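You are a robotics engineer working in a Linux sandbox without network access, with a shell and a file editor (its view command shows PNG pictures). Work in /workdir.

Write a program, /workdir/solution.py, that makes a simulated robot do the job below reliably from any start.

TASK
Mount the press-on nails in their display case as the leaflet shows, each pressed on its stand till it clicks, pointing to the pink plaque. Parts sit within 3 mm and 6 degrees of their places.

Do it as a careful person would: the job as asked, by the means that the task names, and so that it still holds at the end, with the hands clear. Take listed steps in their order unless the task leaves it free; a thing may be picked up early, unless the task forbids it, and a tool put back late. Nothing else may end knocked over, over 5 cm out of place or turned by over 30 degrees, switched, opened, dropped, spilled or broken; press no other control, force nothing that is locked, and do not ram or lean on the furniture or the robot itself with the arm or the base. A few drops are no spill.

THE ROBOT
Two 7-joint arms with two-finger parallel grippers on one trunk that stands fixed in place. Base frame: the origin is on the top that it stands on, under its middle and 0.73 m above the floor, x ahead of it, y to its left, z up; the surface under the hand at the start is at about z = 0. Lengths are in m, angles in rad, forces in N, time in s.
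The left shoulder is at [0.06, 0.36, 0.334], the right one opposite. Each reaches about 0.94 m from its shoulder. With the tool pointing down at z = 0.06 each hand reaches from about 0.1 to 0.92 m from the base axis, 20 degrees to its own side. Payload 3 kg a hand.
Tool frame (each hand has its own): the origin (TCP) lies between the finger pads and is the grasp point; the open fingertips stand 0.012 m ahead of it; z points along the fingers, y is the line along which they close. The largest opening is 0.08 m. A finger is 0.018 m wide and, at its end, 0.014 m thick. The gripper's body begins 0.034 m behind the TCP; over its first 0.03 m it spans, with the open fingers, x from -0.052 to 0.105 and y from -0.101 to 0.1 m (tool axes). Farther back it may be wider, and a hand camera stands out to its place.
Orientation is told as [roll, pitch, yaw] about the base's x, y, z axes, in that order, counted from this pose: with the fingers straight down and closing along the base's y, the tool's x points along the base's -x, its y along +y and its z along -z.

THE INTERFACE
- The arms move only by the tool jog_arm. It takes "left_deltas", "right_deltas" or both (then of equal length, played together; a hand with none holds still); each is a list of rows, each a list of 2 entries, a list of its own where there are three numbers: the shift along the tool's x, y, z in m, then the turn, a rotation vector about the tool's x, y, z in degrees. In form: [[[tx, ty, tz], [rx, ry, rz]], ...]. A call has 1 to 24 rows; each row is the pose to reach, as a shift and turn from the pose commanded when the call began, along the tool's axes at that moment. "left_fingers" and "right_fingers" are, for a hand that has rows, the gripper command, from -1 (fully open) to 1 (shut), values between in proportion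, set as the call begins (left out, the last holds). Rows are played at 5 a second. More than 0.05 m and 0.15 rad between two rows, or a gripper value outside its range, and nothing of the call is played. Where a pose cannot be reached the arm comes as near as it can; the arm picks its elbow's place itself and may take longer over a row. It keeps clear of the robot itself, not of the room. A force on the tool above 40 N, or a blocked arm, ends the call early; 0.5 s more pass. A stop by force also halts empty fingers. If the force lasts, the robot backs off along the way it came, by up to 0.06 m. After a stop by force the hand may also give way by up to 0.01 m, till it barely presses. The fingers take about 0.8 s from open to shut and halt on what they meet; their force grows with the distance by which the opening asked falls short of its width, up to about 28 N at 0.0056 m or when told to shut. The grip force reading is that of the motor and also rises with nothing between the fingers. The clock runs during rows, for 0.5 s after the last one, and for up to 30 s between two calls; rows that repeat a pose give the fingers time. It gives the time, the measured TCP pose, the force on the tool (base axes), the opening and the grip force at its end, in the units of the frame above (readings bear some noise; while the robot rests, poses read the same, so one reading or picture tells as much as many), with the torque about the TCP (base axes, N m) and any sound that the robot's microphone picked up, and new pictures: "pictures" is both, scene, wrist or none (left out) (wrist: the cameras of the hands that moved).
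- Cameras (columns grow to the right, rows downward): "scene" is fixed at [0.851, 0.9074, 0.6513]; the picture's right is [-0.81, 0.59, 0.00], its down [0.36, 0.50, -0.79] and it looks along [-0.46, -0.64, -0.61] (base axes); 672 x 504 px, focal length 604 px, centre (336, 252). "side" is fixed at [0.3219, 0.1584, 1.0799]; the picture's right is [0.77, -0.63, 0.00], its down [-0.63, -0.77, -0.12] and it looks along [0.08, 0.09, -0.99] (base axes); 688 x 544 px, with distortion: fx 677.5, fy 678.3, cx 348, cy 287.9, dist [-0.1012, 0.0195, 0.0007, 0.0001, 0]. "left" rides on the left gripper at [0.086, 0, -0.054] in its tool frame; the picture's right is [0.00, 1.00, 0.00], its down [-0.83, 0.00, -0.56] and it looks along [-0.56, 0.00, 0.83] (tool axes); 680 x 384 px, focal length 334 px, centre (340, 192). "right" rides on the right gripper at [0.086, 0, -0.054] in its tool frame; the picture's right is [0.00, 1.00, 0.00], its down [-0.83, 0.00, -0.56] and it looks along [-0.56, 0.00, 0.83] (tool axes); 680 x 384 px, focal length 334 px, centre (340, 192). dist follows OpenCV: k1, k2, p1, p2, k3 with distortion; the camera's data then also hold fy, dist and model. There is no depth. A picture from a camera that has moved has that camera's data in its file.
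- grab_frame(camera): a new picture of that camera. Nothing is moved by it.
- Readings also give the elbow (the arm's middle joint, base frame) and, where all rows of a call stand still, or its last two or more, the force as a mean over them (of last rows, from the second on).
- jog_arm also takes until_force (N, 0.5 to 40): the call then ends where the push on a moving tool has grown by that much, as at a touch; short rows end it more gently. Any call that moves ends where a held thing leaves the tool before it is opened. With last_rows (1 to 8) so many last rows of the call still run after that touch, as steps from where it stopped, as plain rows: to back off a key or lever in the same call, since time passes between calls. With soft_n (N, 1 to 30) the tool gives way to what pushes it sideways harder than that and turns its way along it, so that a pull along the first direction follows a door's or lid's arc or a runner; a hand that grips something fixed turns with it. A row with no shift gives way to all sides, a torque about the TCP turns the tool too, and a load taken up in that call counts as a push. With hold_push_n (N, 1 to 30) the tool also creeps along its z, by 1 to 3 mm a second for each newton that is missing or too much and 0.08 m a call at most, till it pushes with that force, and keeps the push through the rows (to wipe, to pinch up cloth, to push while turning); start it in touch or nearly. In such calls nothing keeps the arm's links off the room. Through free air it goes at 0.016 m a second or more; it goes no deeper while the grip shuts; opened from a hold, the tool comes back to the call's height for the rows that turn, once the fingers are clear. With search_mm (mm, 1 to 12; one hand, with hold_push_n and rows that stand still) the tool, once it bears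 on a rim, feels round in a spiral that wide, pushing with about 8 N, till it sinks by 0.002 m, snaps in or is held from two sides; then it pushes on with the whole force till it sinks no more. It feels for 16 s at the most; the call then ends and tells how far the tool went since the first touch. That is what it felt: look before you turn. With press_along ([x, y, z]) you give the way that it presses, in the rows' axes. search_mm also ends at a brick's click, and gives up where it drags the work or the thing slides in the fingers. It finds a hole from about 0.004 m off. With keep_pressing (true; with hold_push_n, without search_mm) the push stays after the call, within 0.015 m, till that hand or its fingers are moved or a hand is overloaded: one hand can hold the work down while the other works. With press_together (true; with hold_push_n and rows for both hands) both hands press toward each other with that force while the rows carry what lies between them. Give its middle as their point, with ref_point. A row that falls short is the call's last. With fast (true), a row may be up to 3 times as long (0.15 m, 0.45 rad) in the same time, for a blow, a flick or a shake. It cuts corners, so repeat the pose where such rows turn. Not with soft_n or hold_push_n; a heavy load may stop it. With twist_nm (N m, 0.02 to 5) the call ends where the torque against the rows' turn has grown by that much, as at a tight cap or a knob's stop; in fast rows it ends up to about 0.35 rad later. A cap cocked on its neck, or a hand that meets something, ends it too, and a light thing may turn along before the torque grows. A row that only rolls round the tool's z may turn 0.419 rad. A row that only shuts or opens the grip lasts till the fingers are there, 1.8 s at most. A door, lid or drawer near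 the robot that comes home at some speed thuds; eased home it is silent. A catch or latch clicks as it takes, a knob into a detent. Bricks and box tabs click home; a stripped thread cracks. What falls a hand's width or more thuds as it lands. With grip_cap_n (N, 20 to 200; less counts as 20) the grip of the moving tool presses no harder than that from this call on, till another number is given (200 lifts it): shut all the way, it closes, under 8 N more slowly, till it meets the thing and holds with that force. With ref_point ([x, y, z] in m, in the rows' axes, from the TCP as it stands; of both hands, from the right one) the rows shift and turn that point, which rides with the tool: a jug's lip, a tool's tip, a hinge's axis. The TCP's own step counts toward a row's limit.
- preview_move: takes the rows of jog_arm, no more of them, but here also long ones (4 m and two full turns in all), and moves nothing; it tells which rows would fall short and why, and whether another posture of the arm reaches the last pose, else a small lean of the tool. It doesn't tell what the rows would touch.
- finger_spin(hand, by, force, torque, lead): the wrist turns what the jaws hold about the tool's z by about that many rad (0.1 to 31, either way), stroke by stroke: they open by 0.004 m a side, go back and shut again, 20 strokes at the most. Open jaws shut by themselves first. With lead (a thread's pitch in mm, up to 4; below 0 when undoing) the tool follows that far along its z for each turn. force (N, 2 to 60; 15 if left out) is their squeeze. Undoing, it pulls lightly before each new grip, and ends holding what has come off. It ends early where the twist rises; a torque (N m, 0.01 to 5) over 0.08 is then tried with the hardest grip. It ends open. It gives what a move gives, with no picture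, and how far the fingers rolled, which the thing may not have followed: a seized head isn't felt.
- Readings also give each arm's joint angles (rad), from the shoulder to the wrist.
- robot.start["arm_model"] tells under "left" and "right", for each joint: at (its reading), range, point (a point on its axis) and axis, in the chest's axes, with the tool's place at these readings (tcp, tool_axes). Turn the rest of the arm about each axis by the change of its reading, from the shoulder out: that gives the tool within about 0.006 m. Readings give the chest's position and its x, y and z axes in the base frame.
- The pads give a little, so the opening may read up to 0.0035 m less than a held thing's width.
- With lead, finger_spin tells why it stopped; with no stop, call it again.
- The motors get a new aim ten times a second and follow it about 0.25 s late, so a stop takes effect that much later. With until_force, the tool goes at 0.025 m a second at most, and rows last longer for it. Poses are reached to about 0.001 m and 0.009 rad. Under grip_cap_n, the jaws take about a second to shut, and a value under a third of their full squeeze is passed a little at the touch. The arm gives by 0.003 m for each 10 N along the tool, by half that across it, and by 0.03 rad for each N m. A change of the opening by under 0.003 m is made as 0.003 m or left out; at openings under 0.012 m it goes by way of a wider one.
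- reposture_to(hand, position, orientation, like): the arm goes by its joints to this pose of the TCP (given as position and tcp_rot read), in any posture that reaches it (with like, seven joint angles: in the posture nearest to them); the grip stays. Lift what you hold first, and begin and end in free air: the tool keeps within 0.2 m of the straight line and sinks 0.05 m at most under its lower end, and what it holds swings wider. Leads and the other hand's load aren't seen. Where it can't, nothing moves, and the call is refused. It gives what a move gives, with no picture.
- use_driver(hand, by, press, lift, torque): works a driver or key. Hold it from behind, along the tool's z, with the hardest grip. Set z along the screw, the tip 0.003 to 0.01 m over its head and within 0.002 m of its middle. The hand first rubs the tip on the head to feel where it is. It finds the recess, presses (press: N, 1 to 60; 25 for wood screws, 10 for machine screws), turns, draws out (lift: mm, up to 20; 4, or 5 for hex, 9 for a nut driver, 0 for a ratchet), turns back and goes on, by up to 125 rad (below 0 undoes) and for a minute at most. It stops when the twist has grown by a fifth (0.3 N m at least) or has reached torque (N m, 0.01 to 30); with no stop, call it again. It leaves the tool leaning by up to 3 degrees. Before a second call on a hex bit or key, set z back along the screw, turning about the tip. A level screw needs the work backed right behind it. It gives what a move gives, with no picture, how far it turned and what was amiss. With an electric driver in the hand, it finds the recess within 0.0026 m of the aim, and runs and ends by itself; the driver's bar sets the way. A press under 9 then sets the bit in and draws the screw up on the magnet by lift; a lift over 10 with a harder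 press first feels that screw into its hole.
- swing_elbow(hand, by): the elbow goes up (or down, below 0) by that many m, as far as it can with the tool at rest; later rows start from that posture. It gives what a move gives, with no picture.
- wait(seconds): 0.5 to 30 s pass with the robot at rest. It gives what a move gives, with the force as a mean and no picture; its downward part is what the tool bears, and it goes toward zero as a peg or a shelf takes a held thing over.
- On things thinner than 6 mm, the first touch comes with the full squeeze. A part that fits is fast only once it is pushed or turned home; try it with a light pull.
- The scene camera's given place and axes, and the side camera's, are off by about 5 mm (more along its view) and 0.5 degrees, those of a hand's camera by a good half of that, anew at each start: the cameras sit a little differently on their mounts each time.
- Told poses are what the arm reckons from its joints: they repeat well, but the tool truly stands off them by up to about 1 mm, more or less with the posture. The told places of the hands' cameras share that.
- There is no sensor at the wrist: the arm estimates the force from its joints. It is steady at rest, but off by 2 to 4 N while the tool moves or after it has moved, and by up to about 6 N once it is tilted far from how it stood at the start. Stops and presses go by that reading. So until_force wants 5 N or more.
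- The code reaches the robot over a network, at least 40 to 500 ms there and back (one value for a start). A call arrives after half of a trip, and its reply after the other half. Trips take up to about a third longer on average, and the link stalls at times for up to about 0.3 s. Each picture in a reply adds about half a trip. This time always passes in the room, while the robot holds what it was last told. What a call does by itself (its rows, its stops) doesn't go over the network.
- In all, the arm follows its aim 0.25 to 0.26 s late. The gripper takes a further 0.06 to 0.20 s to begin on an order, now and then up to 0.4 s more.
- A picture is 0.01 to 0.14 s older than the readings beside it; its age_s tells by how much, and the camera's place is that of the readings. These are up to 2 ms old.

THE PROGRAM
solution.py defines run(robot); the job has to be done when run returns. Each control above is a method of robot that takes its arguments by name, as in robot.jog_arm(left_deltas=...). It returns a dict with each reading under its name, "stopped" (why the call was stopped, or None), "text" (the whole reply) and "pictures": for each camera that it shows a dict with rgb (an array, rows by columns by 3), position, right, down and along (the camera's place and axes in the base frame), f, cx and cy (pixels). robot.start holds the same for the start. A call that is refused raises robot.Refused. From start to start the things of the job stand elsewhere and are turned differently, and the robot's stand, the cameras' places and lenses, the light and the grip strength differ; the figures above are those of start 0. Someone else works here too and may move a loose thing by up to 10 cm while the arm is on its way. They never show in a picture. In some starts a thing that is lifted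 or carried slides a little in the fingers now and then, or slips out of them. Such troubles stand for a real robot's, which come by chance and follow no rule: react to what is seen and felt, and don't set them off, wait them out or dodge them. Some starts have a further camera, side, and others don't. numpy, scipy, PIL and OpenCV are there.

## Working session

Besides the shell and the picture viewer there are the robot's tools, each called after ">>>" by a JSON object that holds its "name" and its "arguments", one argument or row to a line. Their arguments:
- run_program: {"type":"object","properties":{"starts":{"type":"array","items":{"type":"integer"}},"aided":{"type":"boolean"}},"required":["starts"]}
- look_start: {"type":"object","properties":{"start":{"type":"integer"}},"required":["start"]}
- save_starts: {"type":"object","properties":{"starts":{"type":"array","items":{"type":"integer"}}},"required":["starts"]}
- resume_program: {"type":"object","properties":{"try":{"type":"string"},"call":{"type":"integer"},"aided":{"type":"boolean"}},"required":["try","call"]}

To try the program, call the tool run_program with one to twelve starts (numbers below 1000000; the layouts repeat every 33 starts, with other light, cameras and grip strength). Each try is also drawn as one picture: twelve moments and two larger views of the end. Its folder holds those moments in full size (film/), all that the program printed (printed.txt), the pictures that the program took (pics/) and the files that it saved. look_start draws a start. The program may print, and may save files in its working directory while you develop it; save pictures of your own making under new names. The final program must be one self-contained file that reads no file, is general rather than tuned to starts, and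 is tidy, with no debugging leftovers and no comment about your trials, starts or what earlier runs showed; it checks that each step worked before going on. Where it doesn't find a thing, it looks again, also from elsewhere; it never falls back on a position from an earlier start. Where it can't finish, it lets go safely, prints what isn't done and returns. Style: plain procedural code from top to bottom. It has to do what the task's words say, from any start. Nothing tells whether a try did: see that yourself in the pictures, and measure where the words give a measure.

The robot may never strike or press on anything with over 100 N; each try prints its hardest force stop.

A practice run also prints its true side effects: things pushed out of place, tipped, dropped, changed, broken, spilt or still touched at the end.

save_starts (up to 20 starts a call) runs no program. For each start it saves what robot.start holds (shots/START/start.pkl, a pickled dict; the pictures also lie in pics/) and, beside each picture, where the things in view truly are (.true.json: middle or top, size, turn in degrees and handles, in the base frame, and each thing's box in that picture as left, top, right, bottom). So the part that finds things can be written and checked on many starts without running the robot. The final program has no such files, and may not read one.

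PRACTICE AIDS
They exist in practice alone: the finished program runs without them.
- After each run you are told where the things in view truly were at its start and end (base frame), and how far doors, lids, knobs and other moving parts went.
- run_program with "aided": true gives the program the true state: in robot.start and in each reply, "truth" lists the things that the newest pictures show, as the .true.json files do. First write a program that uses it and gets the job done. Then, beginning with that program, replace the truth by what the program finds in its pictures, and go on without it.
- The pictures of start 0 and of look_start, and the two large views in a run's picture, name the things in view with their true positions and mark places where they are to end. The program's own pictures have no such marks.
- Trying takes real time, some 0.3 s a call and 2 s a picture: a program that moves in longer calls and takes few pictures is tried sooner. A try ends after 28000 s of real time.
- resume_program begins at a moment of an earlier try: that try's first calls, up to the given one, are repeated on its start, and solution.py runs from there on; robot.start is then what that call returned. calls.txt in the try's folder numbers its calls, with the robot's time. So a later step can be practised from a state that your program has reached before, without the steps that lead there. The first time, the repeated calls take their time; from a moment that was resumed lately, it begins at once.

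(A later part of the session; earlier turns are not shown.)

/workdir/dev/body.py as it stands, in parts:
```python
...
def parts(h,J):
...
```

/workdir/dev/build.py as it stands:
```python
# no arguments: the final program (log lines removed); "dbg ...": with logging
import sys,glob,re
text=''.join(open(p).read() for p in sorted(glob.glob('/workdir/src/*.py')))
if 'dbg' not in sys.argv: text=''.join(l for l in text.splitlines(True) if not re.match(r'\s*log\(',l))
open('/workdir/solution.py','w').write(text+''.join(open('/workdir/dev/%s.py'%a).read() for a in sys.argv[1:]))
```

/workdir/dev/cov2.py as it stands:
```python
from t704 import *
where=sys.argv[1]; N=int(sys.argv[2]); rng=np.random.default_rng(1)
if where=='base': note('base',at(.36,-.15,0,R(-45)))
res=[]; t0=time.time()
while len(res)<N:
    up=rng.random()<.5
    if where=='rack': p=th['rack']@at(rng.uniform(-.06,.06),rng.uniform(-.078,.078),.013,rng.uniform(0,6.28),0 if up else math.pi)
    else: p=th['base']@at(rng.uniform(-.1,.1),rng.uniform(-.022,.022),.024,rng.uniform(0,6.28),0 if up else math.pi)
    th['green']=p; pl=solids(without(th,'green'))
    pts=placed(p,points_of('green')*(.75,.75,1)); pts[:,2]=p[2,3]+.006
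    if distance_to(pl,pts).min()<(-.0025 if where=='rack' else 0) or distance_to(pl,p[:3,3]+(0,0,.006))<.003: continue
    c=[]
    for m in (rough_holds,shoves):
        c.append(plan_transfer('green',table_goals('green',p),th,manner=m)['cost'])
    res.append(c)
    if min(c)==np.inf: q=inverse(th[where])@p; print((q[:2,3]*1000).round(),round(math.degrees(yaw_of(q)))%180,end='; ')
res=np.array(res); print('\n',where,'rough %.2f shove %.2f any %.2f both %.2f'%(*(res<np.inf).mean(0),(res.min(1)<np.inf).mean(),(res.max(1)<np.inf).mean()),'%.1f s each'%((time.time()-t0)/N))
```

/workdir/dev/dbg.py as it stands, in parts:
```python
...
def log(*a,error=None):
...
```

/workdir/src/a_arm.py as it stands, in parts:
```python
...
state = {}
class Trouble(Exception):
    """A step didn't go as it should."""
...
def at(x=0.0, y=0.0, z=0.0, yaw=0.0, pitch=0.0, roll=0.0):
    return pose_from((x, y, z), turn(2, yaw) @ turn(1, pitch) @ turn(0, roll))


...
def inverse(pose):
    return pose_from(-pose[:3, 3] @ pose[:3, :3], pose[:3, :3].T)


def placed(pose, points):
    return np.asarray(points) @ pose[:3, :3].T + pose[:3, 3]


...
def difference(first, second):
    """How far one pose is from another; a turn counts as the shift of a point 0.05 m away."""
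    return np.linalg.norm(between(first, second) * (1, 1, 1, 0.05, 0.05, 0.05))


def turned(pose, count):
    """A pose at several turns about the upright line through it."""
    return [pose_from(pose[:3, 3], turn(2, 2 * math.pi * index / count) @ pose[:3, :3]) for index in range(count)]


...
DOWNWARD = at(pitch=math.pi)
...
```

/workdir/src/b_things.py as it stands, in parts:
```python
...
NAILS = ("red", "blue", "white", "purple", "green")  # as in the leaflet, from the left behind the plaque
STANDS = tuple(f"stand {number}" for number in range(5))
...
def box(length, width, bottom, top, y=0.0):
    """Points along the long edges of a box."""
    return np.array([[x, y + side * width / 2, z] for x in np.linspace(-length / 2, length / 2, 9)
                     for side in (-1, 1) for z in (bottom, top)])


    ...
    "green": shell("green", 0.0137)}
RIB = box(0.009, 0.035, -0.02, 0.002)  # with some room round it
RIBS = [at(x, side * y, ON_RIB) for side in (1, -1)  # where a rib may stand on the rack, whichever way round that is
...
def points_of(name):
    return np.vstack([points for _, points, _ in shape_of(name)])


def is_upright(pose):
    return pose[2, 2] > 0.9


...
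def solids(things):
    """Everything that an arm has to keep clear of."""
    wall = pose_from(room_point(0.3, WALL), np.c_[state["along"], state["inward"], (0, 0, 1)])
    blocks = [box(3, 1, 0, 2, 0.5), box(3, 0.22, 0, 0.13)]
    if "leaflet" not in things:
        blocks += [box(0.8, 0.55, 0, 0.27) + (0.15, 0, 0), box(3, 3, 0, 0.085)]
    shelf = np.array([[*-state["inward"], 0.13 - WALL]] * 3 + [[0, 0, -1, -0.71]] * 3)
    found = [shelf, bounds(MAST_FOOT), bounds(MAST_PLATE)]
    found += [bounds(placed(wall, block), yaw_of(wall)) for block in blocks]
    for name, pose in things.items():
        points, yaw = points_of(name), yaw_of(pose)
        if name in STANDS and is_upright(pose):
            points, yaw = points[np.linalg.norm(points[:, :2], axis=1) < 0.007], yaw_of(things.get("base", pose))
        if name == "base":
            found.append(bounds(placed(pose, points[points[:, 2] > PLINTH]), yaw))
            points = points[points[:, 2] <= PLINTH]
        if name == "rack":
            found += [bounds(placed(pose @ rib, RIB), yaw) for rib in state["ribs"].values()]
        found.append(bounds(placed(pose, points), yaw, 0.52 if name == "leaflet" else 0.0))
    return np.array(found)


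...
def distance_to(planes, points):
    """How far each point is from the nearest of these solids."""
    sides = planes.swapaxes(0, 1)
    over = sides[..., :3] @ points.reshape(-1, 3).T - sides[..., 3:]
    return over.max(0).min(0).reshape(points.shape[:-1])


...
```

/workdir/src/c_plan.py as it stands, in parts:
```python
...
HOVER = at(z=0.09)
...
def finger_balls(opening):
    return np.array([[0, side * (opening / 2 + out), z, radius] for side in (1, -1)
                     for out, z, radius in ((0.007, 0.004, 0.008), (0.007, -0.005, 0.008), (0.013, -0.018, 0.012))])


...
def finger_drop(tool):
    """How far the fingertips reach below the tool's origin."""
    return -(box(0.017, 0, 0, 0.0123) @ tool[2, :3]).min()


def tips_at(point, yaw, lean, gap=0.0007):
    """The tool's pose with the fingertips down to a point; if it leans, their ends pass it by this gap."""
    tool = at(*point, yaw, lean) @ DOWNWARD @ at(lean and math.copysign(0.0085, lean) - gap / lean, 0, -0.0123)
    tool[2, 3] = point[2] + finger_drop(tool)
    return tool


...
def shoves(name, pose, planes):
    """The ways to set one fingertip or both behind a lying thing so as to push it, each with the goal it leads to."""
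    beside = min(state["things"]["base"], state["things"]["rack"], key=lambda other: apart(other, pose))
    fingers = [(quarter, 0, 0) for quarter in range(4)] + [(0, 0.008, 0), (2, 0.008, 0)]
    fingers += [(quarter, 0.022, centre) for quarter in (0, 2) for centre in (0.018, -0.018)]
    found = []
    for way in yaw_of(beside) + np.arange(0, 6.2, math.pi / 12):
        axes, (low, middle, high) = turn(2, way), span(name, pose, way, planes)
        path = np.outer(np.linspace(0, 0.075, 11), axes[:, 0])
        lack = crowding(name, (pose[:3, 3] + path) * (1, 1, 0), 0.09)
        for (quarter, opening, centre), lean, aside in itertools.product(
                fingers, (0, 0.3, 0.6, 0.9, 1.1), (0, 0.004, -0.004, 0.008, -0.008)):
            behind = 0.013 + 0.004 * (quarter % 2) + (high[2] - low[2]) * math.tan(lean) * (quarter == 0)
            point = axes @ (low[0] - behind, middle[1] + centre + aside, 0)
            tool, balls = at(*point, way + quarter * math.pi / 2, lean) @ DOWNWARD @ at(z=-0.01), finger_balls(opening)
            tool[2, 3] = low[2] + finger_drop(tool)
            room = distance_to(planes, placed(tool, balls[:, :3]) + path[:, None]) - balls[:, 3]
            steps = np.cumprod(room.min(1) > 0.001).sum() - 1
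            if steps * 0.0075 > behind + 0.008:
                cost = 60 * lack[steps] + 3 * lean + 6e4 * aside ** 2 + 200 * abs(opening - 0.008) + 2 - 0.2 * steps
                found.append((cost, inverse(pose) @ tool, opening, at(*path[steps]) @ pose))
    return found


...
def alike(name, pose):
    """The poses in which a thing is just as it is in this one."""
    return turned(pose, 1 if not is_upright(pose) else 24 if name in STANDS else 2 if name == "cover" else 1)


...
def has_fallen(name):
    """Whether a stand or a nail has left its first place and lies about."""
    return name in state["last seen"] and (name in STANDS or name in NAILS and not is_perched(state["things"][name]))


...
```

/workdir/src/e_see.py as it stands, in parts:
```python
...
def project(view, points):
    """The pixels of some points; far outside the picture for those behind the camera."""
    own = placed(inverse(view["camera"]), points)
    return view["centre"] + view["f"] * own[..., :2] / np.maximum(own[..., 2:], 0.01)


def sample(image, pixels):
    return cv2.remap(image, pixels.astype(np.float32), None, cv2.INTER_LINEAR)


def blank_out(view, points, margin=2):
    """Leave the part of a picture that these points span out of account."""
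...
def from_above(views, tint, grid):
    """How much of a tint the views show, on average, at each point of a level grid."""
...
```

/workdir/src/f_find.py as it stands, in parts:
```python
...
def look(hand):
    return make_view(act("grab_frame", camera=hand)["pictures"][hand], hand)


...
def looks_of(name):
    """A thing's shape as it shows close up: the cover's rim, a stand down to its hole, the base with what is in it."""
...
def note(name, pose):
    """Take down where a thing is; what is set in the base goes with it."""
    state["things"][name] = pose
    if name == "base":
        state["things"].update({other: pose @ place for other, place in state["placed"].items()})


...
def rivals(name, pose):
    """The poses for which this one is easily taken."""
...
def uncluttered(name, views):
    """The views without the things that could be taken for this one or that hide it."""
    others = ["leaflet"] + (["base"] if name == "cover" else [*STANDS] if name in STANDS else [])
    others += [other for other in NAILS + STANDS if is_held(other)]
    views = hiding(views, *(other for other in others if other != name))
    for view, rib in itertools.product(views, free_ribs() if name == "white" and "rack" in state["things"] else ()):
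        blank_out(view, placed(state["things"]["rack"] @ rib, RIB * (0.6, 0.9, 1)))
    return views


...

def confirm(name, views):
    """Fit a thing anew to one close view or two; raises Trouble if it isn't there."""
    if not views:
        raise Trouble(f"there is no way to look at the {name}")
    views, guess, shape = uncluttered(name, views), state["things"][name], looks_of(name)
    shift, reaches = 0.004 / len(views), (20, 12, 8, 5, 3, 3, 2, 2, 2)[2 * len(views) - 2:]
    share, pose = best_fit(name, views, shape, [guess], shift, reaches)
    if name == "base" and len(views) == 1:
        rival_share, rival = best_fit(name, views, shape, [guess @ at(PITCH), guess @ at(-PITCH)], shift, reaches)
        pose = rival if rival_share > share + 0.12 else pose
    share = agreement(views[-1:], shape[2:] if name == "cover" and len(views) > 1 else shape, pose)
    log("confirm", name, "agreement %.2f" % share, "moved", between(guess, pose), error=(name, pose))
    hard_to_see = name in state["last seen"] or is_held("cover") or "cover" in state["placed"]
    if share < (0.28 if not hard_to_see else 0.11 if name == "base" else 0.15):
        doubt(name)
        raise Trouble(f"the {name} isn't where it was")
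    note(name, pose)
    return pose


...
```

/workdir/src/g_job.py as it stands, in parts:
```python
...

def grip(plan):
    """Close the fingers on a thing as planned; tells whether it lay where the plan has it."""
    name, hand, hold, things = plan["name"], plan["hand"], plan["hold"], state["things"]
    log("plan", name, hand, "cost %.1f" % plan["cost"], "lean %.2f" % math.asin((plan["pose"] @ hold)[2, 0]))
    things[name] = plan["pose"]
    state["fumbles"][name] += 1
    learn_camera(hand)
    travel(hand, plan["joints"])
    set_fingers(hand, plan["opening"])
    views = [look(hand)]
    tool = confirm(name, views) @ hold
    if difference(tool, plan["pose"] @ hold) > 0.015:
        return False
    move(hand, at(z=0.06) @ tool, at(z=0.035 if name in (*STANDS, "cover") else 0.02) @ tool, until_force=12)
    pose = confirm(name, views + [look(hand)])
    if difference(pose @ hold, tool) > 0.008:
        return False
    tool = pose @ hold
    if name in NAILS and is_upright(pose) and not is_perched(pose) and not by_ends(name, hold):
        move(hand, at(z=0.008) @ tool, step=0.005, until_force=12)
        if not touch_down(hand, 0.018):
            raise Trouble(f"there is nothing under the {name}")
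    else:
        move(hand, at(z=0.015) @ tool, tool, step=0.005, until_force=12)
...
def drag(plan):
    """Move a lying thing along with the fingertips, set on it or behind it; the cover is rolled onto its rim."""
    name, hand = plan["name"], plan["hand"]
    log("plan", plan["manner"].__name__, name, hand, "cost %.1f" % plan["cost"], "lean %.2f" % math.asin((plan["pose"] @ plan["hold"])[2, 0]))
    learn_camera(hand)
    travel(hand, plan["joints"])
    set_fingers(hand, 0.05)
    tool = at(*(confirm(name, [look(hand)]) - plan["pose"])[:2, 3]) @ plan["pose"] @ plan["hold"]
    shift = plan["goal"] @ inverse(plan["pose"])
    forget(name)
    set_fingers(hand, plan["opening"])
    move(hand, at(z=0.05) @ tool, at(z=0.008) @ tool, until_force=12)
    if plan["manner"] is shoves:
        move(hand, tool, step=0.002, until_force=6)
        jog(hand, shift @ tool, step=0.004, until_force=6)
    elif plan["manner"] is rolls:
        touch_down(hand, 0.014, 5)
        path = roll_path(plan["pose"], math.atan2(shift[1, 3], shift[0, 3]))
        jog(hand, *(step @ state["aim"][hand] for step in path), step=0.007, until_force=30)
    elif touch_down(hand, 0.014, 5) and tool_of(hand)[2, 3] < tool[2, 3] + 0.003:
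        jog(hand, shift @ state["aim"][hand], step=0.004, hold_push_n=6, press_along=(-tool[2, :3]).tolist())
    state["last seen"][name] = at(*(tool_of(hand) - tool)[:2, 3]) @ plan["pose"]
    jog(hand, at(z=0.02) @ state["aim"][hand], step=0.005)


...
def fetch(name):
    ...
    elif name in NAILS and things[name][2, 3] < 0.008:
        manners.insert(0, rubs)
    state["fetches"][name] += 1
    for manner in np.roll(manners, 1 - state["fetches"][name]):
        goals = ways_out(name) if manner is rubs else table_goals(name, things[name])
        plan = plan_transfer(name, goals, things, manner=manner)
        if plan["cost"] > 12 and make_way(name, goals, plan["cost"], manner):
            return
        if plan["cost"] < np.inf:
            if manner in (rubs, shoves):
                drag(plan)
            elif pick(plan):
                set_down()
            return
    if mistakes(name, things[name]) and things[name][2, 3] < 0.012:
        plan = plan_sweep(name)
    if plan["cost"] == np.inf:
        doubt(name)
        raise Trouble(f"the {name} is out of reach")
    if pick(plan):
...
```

```bash
cd /workdir; cat > /tmp/e1.py <<'EOF'
import sys
sys.path.insert(0,'/workdir/dev'); from ed import *
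sub(C,'''            behind = 0.013 + 0.004 * (quarter % 2) + (high[2] - low[2]) * math.tan(lean) * (quarter == 0)
            point = axes @ (low[0] - behind, middle[1] + centre + aside, 0)
            tool, balls = at(*point, way + quarter * math.pi / 2, lean) @ DOWNWARD @ at(z=-0.01), finger_balls(opening)
            tool[2, 3] = low[2] + finger_drop(tool)
            room = distance_to(planes, placed(tool, balls[:, :3]) + path[:, None]) - balls[:, 3]
            steps = np.cumprod(room.min(1) > 0.001).sum() - 1
            if steps * 0.0075 > behind + 0.008:
                cost = 60 * lack[steps] + 3 * lean + 6e4 * aside ** 2 + 200 * abs(opening - 0.008) + 2 - 0.2 * steps
''','''            overhang = math.pi / 2 - lean if quarter == 2 and lean else lean * (quarter == 0)
            behind = (0.017 if quarter % 2 else 0.005 if lean else 0.012) + (high[2] - low[2]) * math.tan(overhang)
            point = axes @ (low[0] - behind, middle[1] + centre + aside, low[2])
            tool, balls = tips_at(point, way + quarter * math.pi / 2, lean), finger_balls(opening)
            room = distance_to(planes, placed(tool, balls[:, :3]) + path[:, None]) - balls[:, 3]
            steps = np.cumprod(room.min(1) > 0.001).sum() - 1
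            if steps * 0.0075 > behind + 0.009:
                cost = (60 * lack[steps] + 4 * lean + 4 * overhang ** 2 + 6e4 * aside ** 2
                        + 200 * abs(opening - 0.008) + 0.4 * (10 - steps))
''')
sub(G,'''        if plan["cost"] < np.inf:
            if manner in (rubs, shoves):
''','''        if plan["cost"] < np.inf:
            state["failed"].append((plan["hand"], HOVER @ plan["pose"] @ plan["hold"]))
            if manner in (rubs, shoves):
''')
EOF
python3 /tmp/e1.py; grep -n '"failed"' src/*.py; cat src/d_move.py; python3 dev/build.py dbg; cd dev; (timeout 500 python3 cov2.py rack 40 & timeout 500 python3 cov2.py base 40; wait) 2>&1 | tail -8
```

```text
src/c_plan.py:49:                     for other, pose in state["failed"])
src/d_move.py:105:    state["failed"].append((hand, pose_from(*link_frames(hand, goal)[6])))
src/d_move.py:159:        state["failed"].append((hand, poses[-1]))
src/d_move.py:170:        state["failed"].append((hand, goal))
src/g_job.py:197:            state["failed"].append((plan["hand"], HOVER @ plan["pose"] @ plan["hold"]))
src/g_job.py:484:                  "mistaken": [], "failed": [], "setbacks": 0,


# ---------------------------------------------------------------- moving

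def act(control, **arguments):
    """Call a control and keep track of the readings and of what is in the hand."""
    reply = getattr(state["robot"], control)(**arguments)
    state["reading"].update(reply)
    if "snap" in str(reply.get("heard")):
        state["clicked"].update(name for name in NAILS if name in state["placed"] or is_held(name))
    held = state["held"]
    if held:
        state["things"][held["name"]] = tool_of(held["hand"]) @ inverse(held["hold"])
        width = width_of(held["hand"])
        if width < held["asked"] + 0.0005 or "left the tool" in (reply.get("stopped") or ""):
            state["held"] = None
            state["aim"][held["hand"]] = tool_of(held["hand"])
            forget(held["name"])
            raise Trouble(f"the {held['name']} slipped out of the fingers")
        if abs(width - held["width"]) > 0.0015:
            held["tries"] = 0
    return reply


def is_held(name):
    return bool(state["held"]) and state["held"]["name"] == name


def forget(name):
    """A thing is no longer where it was; if it lay on the rack, that may have been moved with it."""
    things = state["things"]
    if name in things:
        pose = state["last seen"][name] = things.pop(name)
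        if "rack" in things and apart(pose, things["rack"]) < 0.11 and pose[2, 3] < 0.024:
            forget("rack")
    state["placed"].pop(name, None)
    state["inspected"] = False


def bumped():
    """Something was in the way, so the cover, the one tall thing that is loose, may have been moved."""
    if not is_held("cover") and "cover" not in state["placed"]:
        forget("cover")


def carried_balls(hand):
    """Balls that fill the fingers and what they hold, in the tool's axes."""
    balls, held = finger_balls(width_of(hand)), state["held"]
    if not held or held["hand"] != hand:
        return balls
    low, high = points_of(held["name"]).min(0), points_of(held["name"]).max(0)
    middles = (low + high) / 2 + np.outer(np.linspace(-0.4, 0.4, 5), (high[0] - low[0], 0, 0))
    radius = math.hypot(*(high - low)[1:]) / 2
    return np.vstack([balls, np.insert(placed(inverse(held["hold"]), middles), 3, radius, 1)])


def route(hand, goal):
    """Postures that lead to the goal clear of everything, by straight joint moves."""
    start, rng, held = joints_of(hand), state["rng"], state["held"]
    planes, carried = solids(without(state["things"], held and held["name"])), carried_balls(hand)

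    def spare(joints):
        tips, axes = link_frames(hand, joints)[6]
        load = distance_to(planes, tips[:, None] + carried[:, :3] @ axes.swapaxes(1, 2)) - carried[:, 3]
        room = np.minimum(room_gap(hand, joints, planes), load.min(1))
        return np.minimum(own_gap(hand, joints, joints_of(OTHER[hand])) - 0.02, room - 0.025)

    ends = np.array([start, goal])
    tight = np.minimum(spare(ends), 0) - 0.002
    edge = min(TABLE_EDGE + 0.08, *link_frames(hand, ends)[6][0] @ state["inward"]) - 0.01 if held else -9

    def is_clear(a, b):
        joints = np.linspace(a, b, int(np.abs(b - a).max() / 0.04) + 2)
        needed = np.minimum((tight + 0.04 * np.abs(joints[:, None] - ends).max(-1)).min(1), 0)
        tips = link_frames(hand, joints)[6][0]
        astray = np.linalg.norm(tips - np.linspace(tips[0], tips[-1], len(tips)), axis=1).max()
        return (astray < 0.17 and tips[:, 2].min() > tips[[0, -1], 2].min() - 0.035
                and (tips @ state["inward"]).min() > edge and (spare(joints) >= needed).all())

    if is_clear(start, goal):
        return [goal]
    for spread in (0.15, 0.3, 0.6, 1.0):
        via = start + rng.uniform(-0.2, 1.2, (1500, 1)).clip(0, 1) * (goal - start) + rng.normal(0, spread, (1500, 7))
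        via[::2, [2, 4]] *= 0.3
        via[::2, 5] = math.pi - via[::2, 1] - via[::2, 3]
        via = via[((via > LOW + 0.05) & (via < HIGH - 0.05)).all(1)]
        nodes = np.vstack([ends, via[(spare(via) > 0.005) & (link_frames(hand, via)[6][0][:, 2] > 0.11)][:90]])
        tips, axes = link_frames(hand, nodes)[6]
        cost = np.linalg.norm(nodes[:, None] - nodes, axis=-1) + 2 + axes[:, 2, 2] + 3 * tips[:, 2]
        checked = set()
        for _ in range(400):
            before = dijkstra(cost, indices=0, return_predecessors=True)[1]
            if before[1] < 0:
                break
            chain = [1]
            while chain[0]:
                chain.insert(0, before[chain[0]])
            for a, b in zip(chain, chain[1:]):
                if (a, b) not in checked and not is_clear(nodes[a], nodes[b]):
                    cost[a, b] = cost[b, a] = 0
                    break
                checked.add((a, b))
            else:
                return list(nodes[chain[1:]])
    state["failed"].append((hand, pose_from(*link_frames(hand, goal)[6])))
    raise Trouble(f"there is no clear way for the {hand} arm")


def travel(hand, goal):
    """Take the arm through free air into a posture, once the other arm is folded away."""
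    other = OTHER[hand]
    if np.abs(joints_of(other) - rest_posture(other)).max() > 0.3:
        follow_route(other, rest_posture(other))
    follow_route(hand, goal)


def follow_route(hand, goal):
    """A leg that the robot refuses is gone in halves."""
    legs = route(hand, goal)
    while legs:
        tool = pose_from(*link_frames(hand, legs[0])[6])
        try:
            reply = act("reposture_to", hand=hand, position=tool[:3, 3].tolist(), like=legs[0].tolist(),
                        orientation=Rotation.from_matrix((tool @ DOWNWARD)[:3, :3]).as_euler("xyz").tolist())
        except state["robot"].Refused:
            if np.abs(legs[0] - joints_of(hand)).max() > 0.4 and len(legs) < 12:
                legs.insert(0, (legs[0] + joints_of(hand)) / 2)
            else:
                move(hand, tool)
                legs.pop(0)
            continue
        state["aim"][hand] = tool_of(hand) if reply["stopped"] else tool
        if reply["stopped"]:
            bumped()
            raise Trouble(f"the {hand} arm was stopped on its way: {reply['stopped']}")
        legs.pop(0)


def jog(hand, *poses, step=0.02, opening=None, **options):
    """Lead the tool straight through some poses and let it come to rest, or stop where the options say."""
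    aim = state["aim"][hand]
    rows = []
    for start, end in zip((aim,) + poses, poses):
        change = between(start, end)
        count = int(max(np.linalg.norm(change[:3]) / step, np.linalg.norm(change[3:]) / 0.1)) + 1
        rows += [between(aim, start @ nudge(change * (row + 1) / count)) for row in range(count)]
    rows = [[row[:3].tolist(), np.degrees(row[3:]).tolist()] for row in rows + rows[-1:]]
    if opening is not None:
        options[hand + "_fingers"] = float(np.clip(1 - opening / 0.04, -1, 1))
    reply = act("jog_arm", **{hand + "_deltas": rows}, **options)
    state["aim"][hand] = tool_of(hand) if reply["stopped"] or "out of reach" in reply["text"] else poses[-1]
    return reply


def move(hand, *poses, **options):
    """Jog through free air, and make sure of getting there."""
    reply = jog(hand, *poses, **options)
    if difference(tool_of(hand), poses[-1]) > 0.004:
        state["failed"].append((hand, poses[-1]))
        if reply["stopped"]:
            bumped()
        raise Trouble(f"the {hand} hand fell short: {reply['stopped'] or 'out of reach'}")


def touch_down(hand, depth, force=6):
    """Sink slowly till the tool meets something, by this depth at most; tells whether it did."""
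    goal = at(z=-depth) @ state["aim"][hand]
    reply = jog(hand, goal, step=max(0.0015, depth / 22), until_force=force)
    if "out of reach" in reply["text"] and not reply["stopped"] and difference(tool_of(hand), goal) > 0.007:
        state["failed"].append((hand, goal))
        raise Trouble(f"the {hand} hand can't get low enough")
    return bool(reply["stopped"])


def set_fingers(hand, opening):
    jog(hand, state["aim"][hand], opening=opening)


def rise(hand, height):
    """Go straight up till the tool is at least this high."""
    if tool_of(hand)[2, 3] < height - 0.005:
        jog(hand, at(z=height - state["aim"][hand][2, 3]) @ state["aim"][hand])


def home_in(hand, pose, along, across):
    """The joints stick, so go up and come down till the tool is this close to a pose, along the pads and across."""
    for _ in range(6):
        off = between(tool_of(hand), pose)
        if abs(off[1]) < across and math.hypot(off[0], off[2] / 2) < along:
            return
        aim = state["aim"][hand] @ nudge(0.8 * off)
        move(hand, at(z=0.006) @ aim, aim, step=0.003)
([6, 8, 11], np.float32(0.7083443))
[-15.   4.] 9; [-16.   7.] 164; [-22. -12.] 123; [-57.  -8.] 15; 
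 base rough 0.68 shove 0.82 any 0.90 both 0.60 0.6 s each
([6, 8, 11], np.float32(0.7083443))

 rack rough 0.97 shove 1.00 any 1.00 both 0.97 0.7 s each
```

```bash
cd /workdir; cat > /tmp/e2.py <<'EOF'
import sys
sys.path.insert(0,'/workdir/dev'); from ed import *
sub(F,'''def confirm(name, views):
    """Fit a thing anew to one close view or two; raises Trouble if it isn't there."""
    if not views:
        raise Trouble(f"there is no way to look at the {name}")
    views, guess, shape = uncluttered(name, views), state["things"][name], looks_of(name)
''','''def is_hidden(name, view):
    """Whether a fallen thing lies mostly behind the ribs or the other small parts."""
    things, view = state["things"], dict(view, open=view["open"].copy())
    for other in set(NAILS + STANDS) & set(things) - {name}:
        blank_out(view, placed(things[other], points_of(other)))
    for rib in state["ribs"].values():
        blank_out(view, placed(things["rack"] @ rib, RIB))
    return from_above([view], "open", placed(things[name], points_of(name))[None]).mean() < 0.5


def confirm(name, views):
    """Fit a thing anew to one close view or two; raises Trouble if it isn't there."""
    if not views:
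        raise Trouble(f"there is no way to look at the {name}")
    views = [view for view in uncluttered(name, views) if not (has_fallen(name) and is_hidden(name, view))]
    guess, shape = state["things"][name], looks_of(name)
    if not views:
        log("confirm", name, "hidden", error=(name, guess))
        return guess
''')
sub(F,'''    return from_above([view], "open", placed(things[name], points_of(name))[None]).mean() < 0.5
''','''    return sample(view["open"], project(view, placed(things[name], points_of(name)))[None]).mean() < 0.5
''')
sub(F,'''RIB * (0.6, 0.9, 1)))''','''RIB))''')
sub(B,'''RIB = box(0.009, 0.035, -0.02, 0.002)  # with some room round it''','''RIB = box(0.0054, 0.0315, -0.02, 0.002)
RIB_ROOM = box(0.009, 0.035, -0.02, 0.002)''')
sub(B,'''placed(pose @ rib, RIB), yaw)''','''placed(pose @ rib, RIB_ROOM), yaw)''')
sub(G,'''def grip(plan):
''','''def sight(plan, views):
    """The pose of a thing that is about to be gripped; a nail is taken as planned where its rivals are gripped alike."""
    name, pose = plan["name"], confirm(plan["name"], views)
    if name in NAILS and (plan["manner"] is rough_holds or not is_upright(pose)):
        same = rivals(name, pose) if plan["manner"] is rough_holds else turned(pose, 2)
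        note(name, min(same, key=lambda rival: difference(rival, plan["pose"])))
    return state["things"][name]


def grip(plan):
''')
sub(G,'''    tool = confirm(name, views) @ hold
''','''    tool = sight(plan, views) @ hold
''')
sub(G,'''    pose = confirm(name, views + [look(hand)])
''','''    pose = sight(plan, views + [look(hand)])
''')
sub(G,'''    tool = at(*(confirm(name, [look(hand)]) - plan["pose"])[:2, 3]) @ plan["pose"] @ plan["hold"]
    shift = plan["goal"] @ inverse(plan["pose"])
''','''    off = (confirm(name, [look(hand)]) - plan["pose"])[:2, 3]
    if plan["manner"] is shoves and np.linalg.norm(off) > 0.008:
        return
    tool = at(*off * (plan["manner"] is not shoves)) @ plan["pose"] @ plan["hold"]
    shift = plan["goal"] @ inverse(plan["pose"])
''')
EOF
python3 /tmp/e2.py; grep -n 'RIB\b' src/*.py dev/exp_drop3.py | head; grep -n "def difference" -A6 src/a_arm.py; cat dev/exp_drop3.py; python3 dev/build.py dbg; awk 'length>120' src/*.py | grep -v '^ *log(' | head
```

```text
src/b_things.py:10:ON_RIB = 0.0302
src/b_things.py:69:RIB = box(0.0054, 0.0315, -0.02, 0.002)
src/b_things.py:71:RIBS = [at(x, side * y, ON_RIB) for side in (1, -1)  # where a rib may stand on the rack, whichever way round that is
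src/c_plan.py:358:    return abs(pose[2, 3] - ON_RIB) < 0.004
src/f_find.py:103:    rests = [at(z=ON_RIB if name in NAILS else 0)]
src/f_find.py:136:        blank_out(view, placed(state["things"]["rack"] @ rib, RIB))
src/f_find.py:252:        blank_out(view, placed(things["rack"] @ rib, RIB))
70:def difference(first, second):
71-    """How far one pose is from another; a turn counts as the shift of a point 0.05 m away."""
72-    return np.linalg.norm(between(first, second) * (1, 1, 1, 0.05, 0.05, 0.05))
73-
74-
75-def turned(pose, count):
76-    """A pose at several turns about the upright line through it."""

# ---- development only: the program itself lets nails fall into tight spots, to practise getting them out
_carry=carry; _dropped=set(); _skip=set(); _rng=[]
def carry(goals):
    held=state['held']; n,hand=held['name'],held['hand']; th=state['things']
    if not _rng: _rng.append(np.random.default_rng(int(1e6*sum(state['robot'].start['pictures']['scene']['position']))%99991))
    rng=_rng[0]
    if n not in _dropped and n in NAILS:
        aim=state['aim'][hand]; u=rng.random()
        if u<.3 or n=='red':
            d=th['rack'][:2,0]*rng.choice((-1,1))*rng.uniform(.006,.02); jog(hand,at(*d,-.065)@aim)
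        elif goals[0][2,3]>.05:
            _carry(goals); jog(hand,at(*th['base'][:2,0]*-rng.uniform(.014,.021)+rng.normal(0,.002,2),-.062)@state['aim'][hand])
        else: return _carry(goals)
        _dropped.add(n); log('DROP',n,'%.2f'%u); state['fetches'][n]=1
        state['held']=None; set_fingers(hand,width_of(hand)+.01); forget(n)
        raise Trouble(f'the {n} slipped out (test)')
    return _carry(goals)
_steps=steps_left; _missing=missing; _back=back_off; _count=collections.Counter()
def steps_left(): return [s for s in _steps() if s[1][0] not in _skip and s[0]!='cover']
def missing(): return [n for n in _missing() if n not in _skip]
def back_off():
    if steps_left():
        n=steps_left()[0][1][0]; _count[n]+=1
        if n in NAILS and not state['held'] and (_count[n]>30 or state['setbacks']>8): _skip.add(n); print('@skipped',n); log('TROUBLE skipped',n)
    _back()
    """The pose of a thing that is about to be gripped; a nail is taken as planned where its rivals are gripped alike."""
```

```bash
cd /workdir; cat > /tmp/e3.py <<'EOF'
import sys
sys.path.insert(0,'/workdir/dev'); from ed import *
sub(G,'''    """The pose of a thing that is about to be gripped; a nail is taken as planned where its rivals are gripped alike."""''','''    """Where a thing is that is about to be gripped; of a nail's poses that are gripped alike, the planned one."""''')
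sub(G,'''np.linalg.norm(off) > 0.008:
        return
''','''np.linalg.norm(off) > 0.005:
        return
''')
EOF
python3 /tmp/e3.py; python3 dev/build.py dbg exp_drop3; python3 -m pyflakes solution.py 2>/dev/null | head; ls -d runs/066* 2>/dev/null | head -14; ls | head -30
```

```text
runs/066_start1030
runs/066_start1032
runs/066_start1033
runs/066_start1034
runs/066_start1035
runs/066_start1038
runs/066_start1041
runs/066_start1045
runs/066_start1047
runs/066_start1050
runs/066_start1053
runs/066_start1055
dev
old
pics
runs
shots
solution.py
src
start0
```

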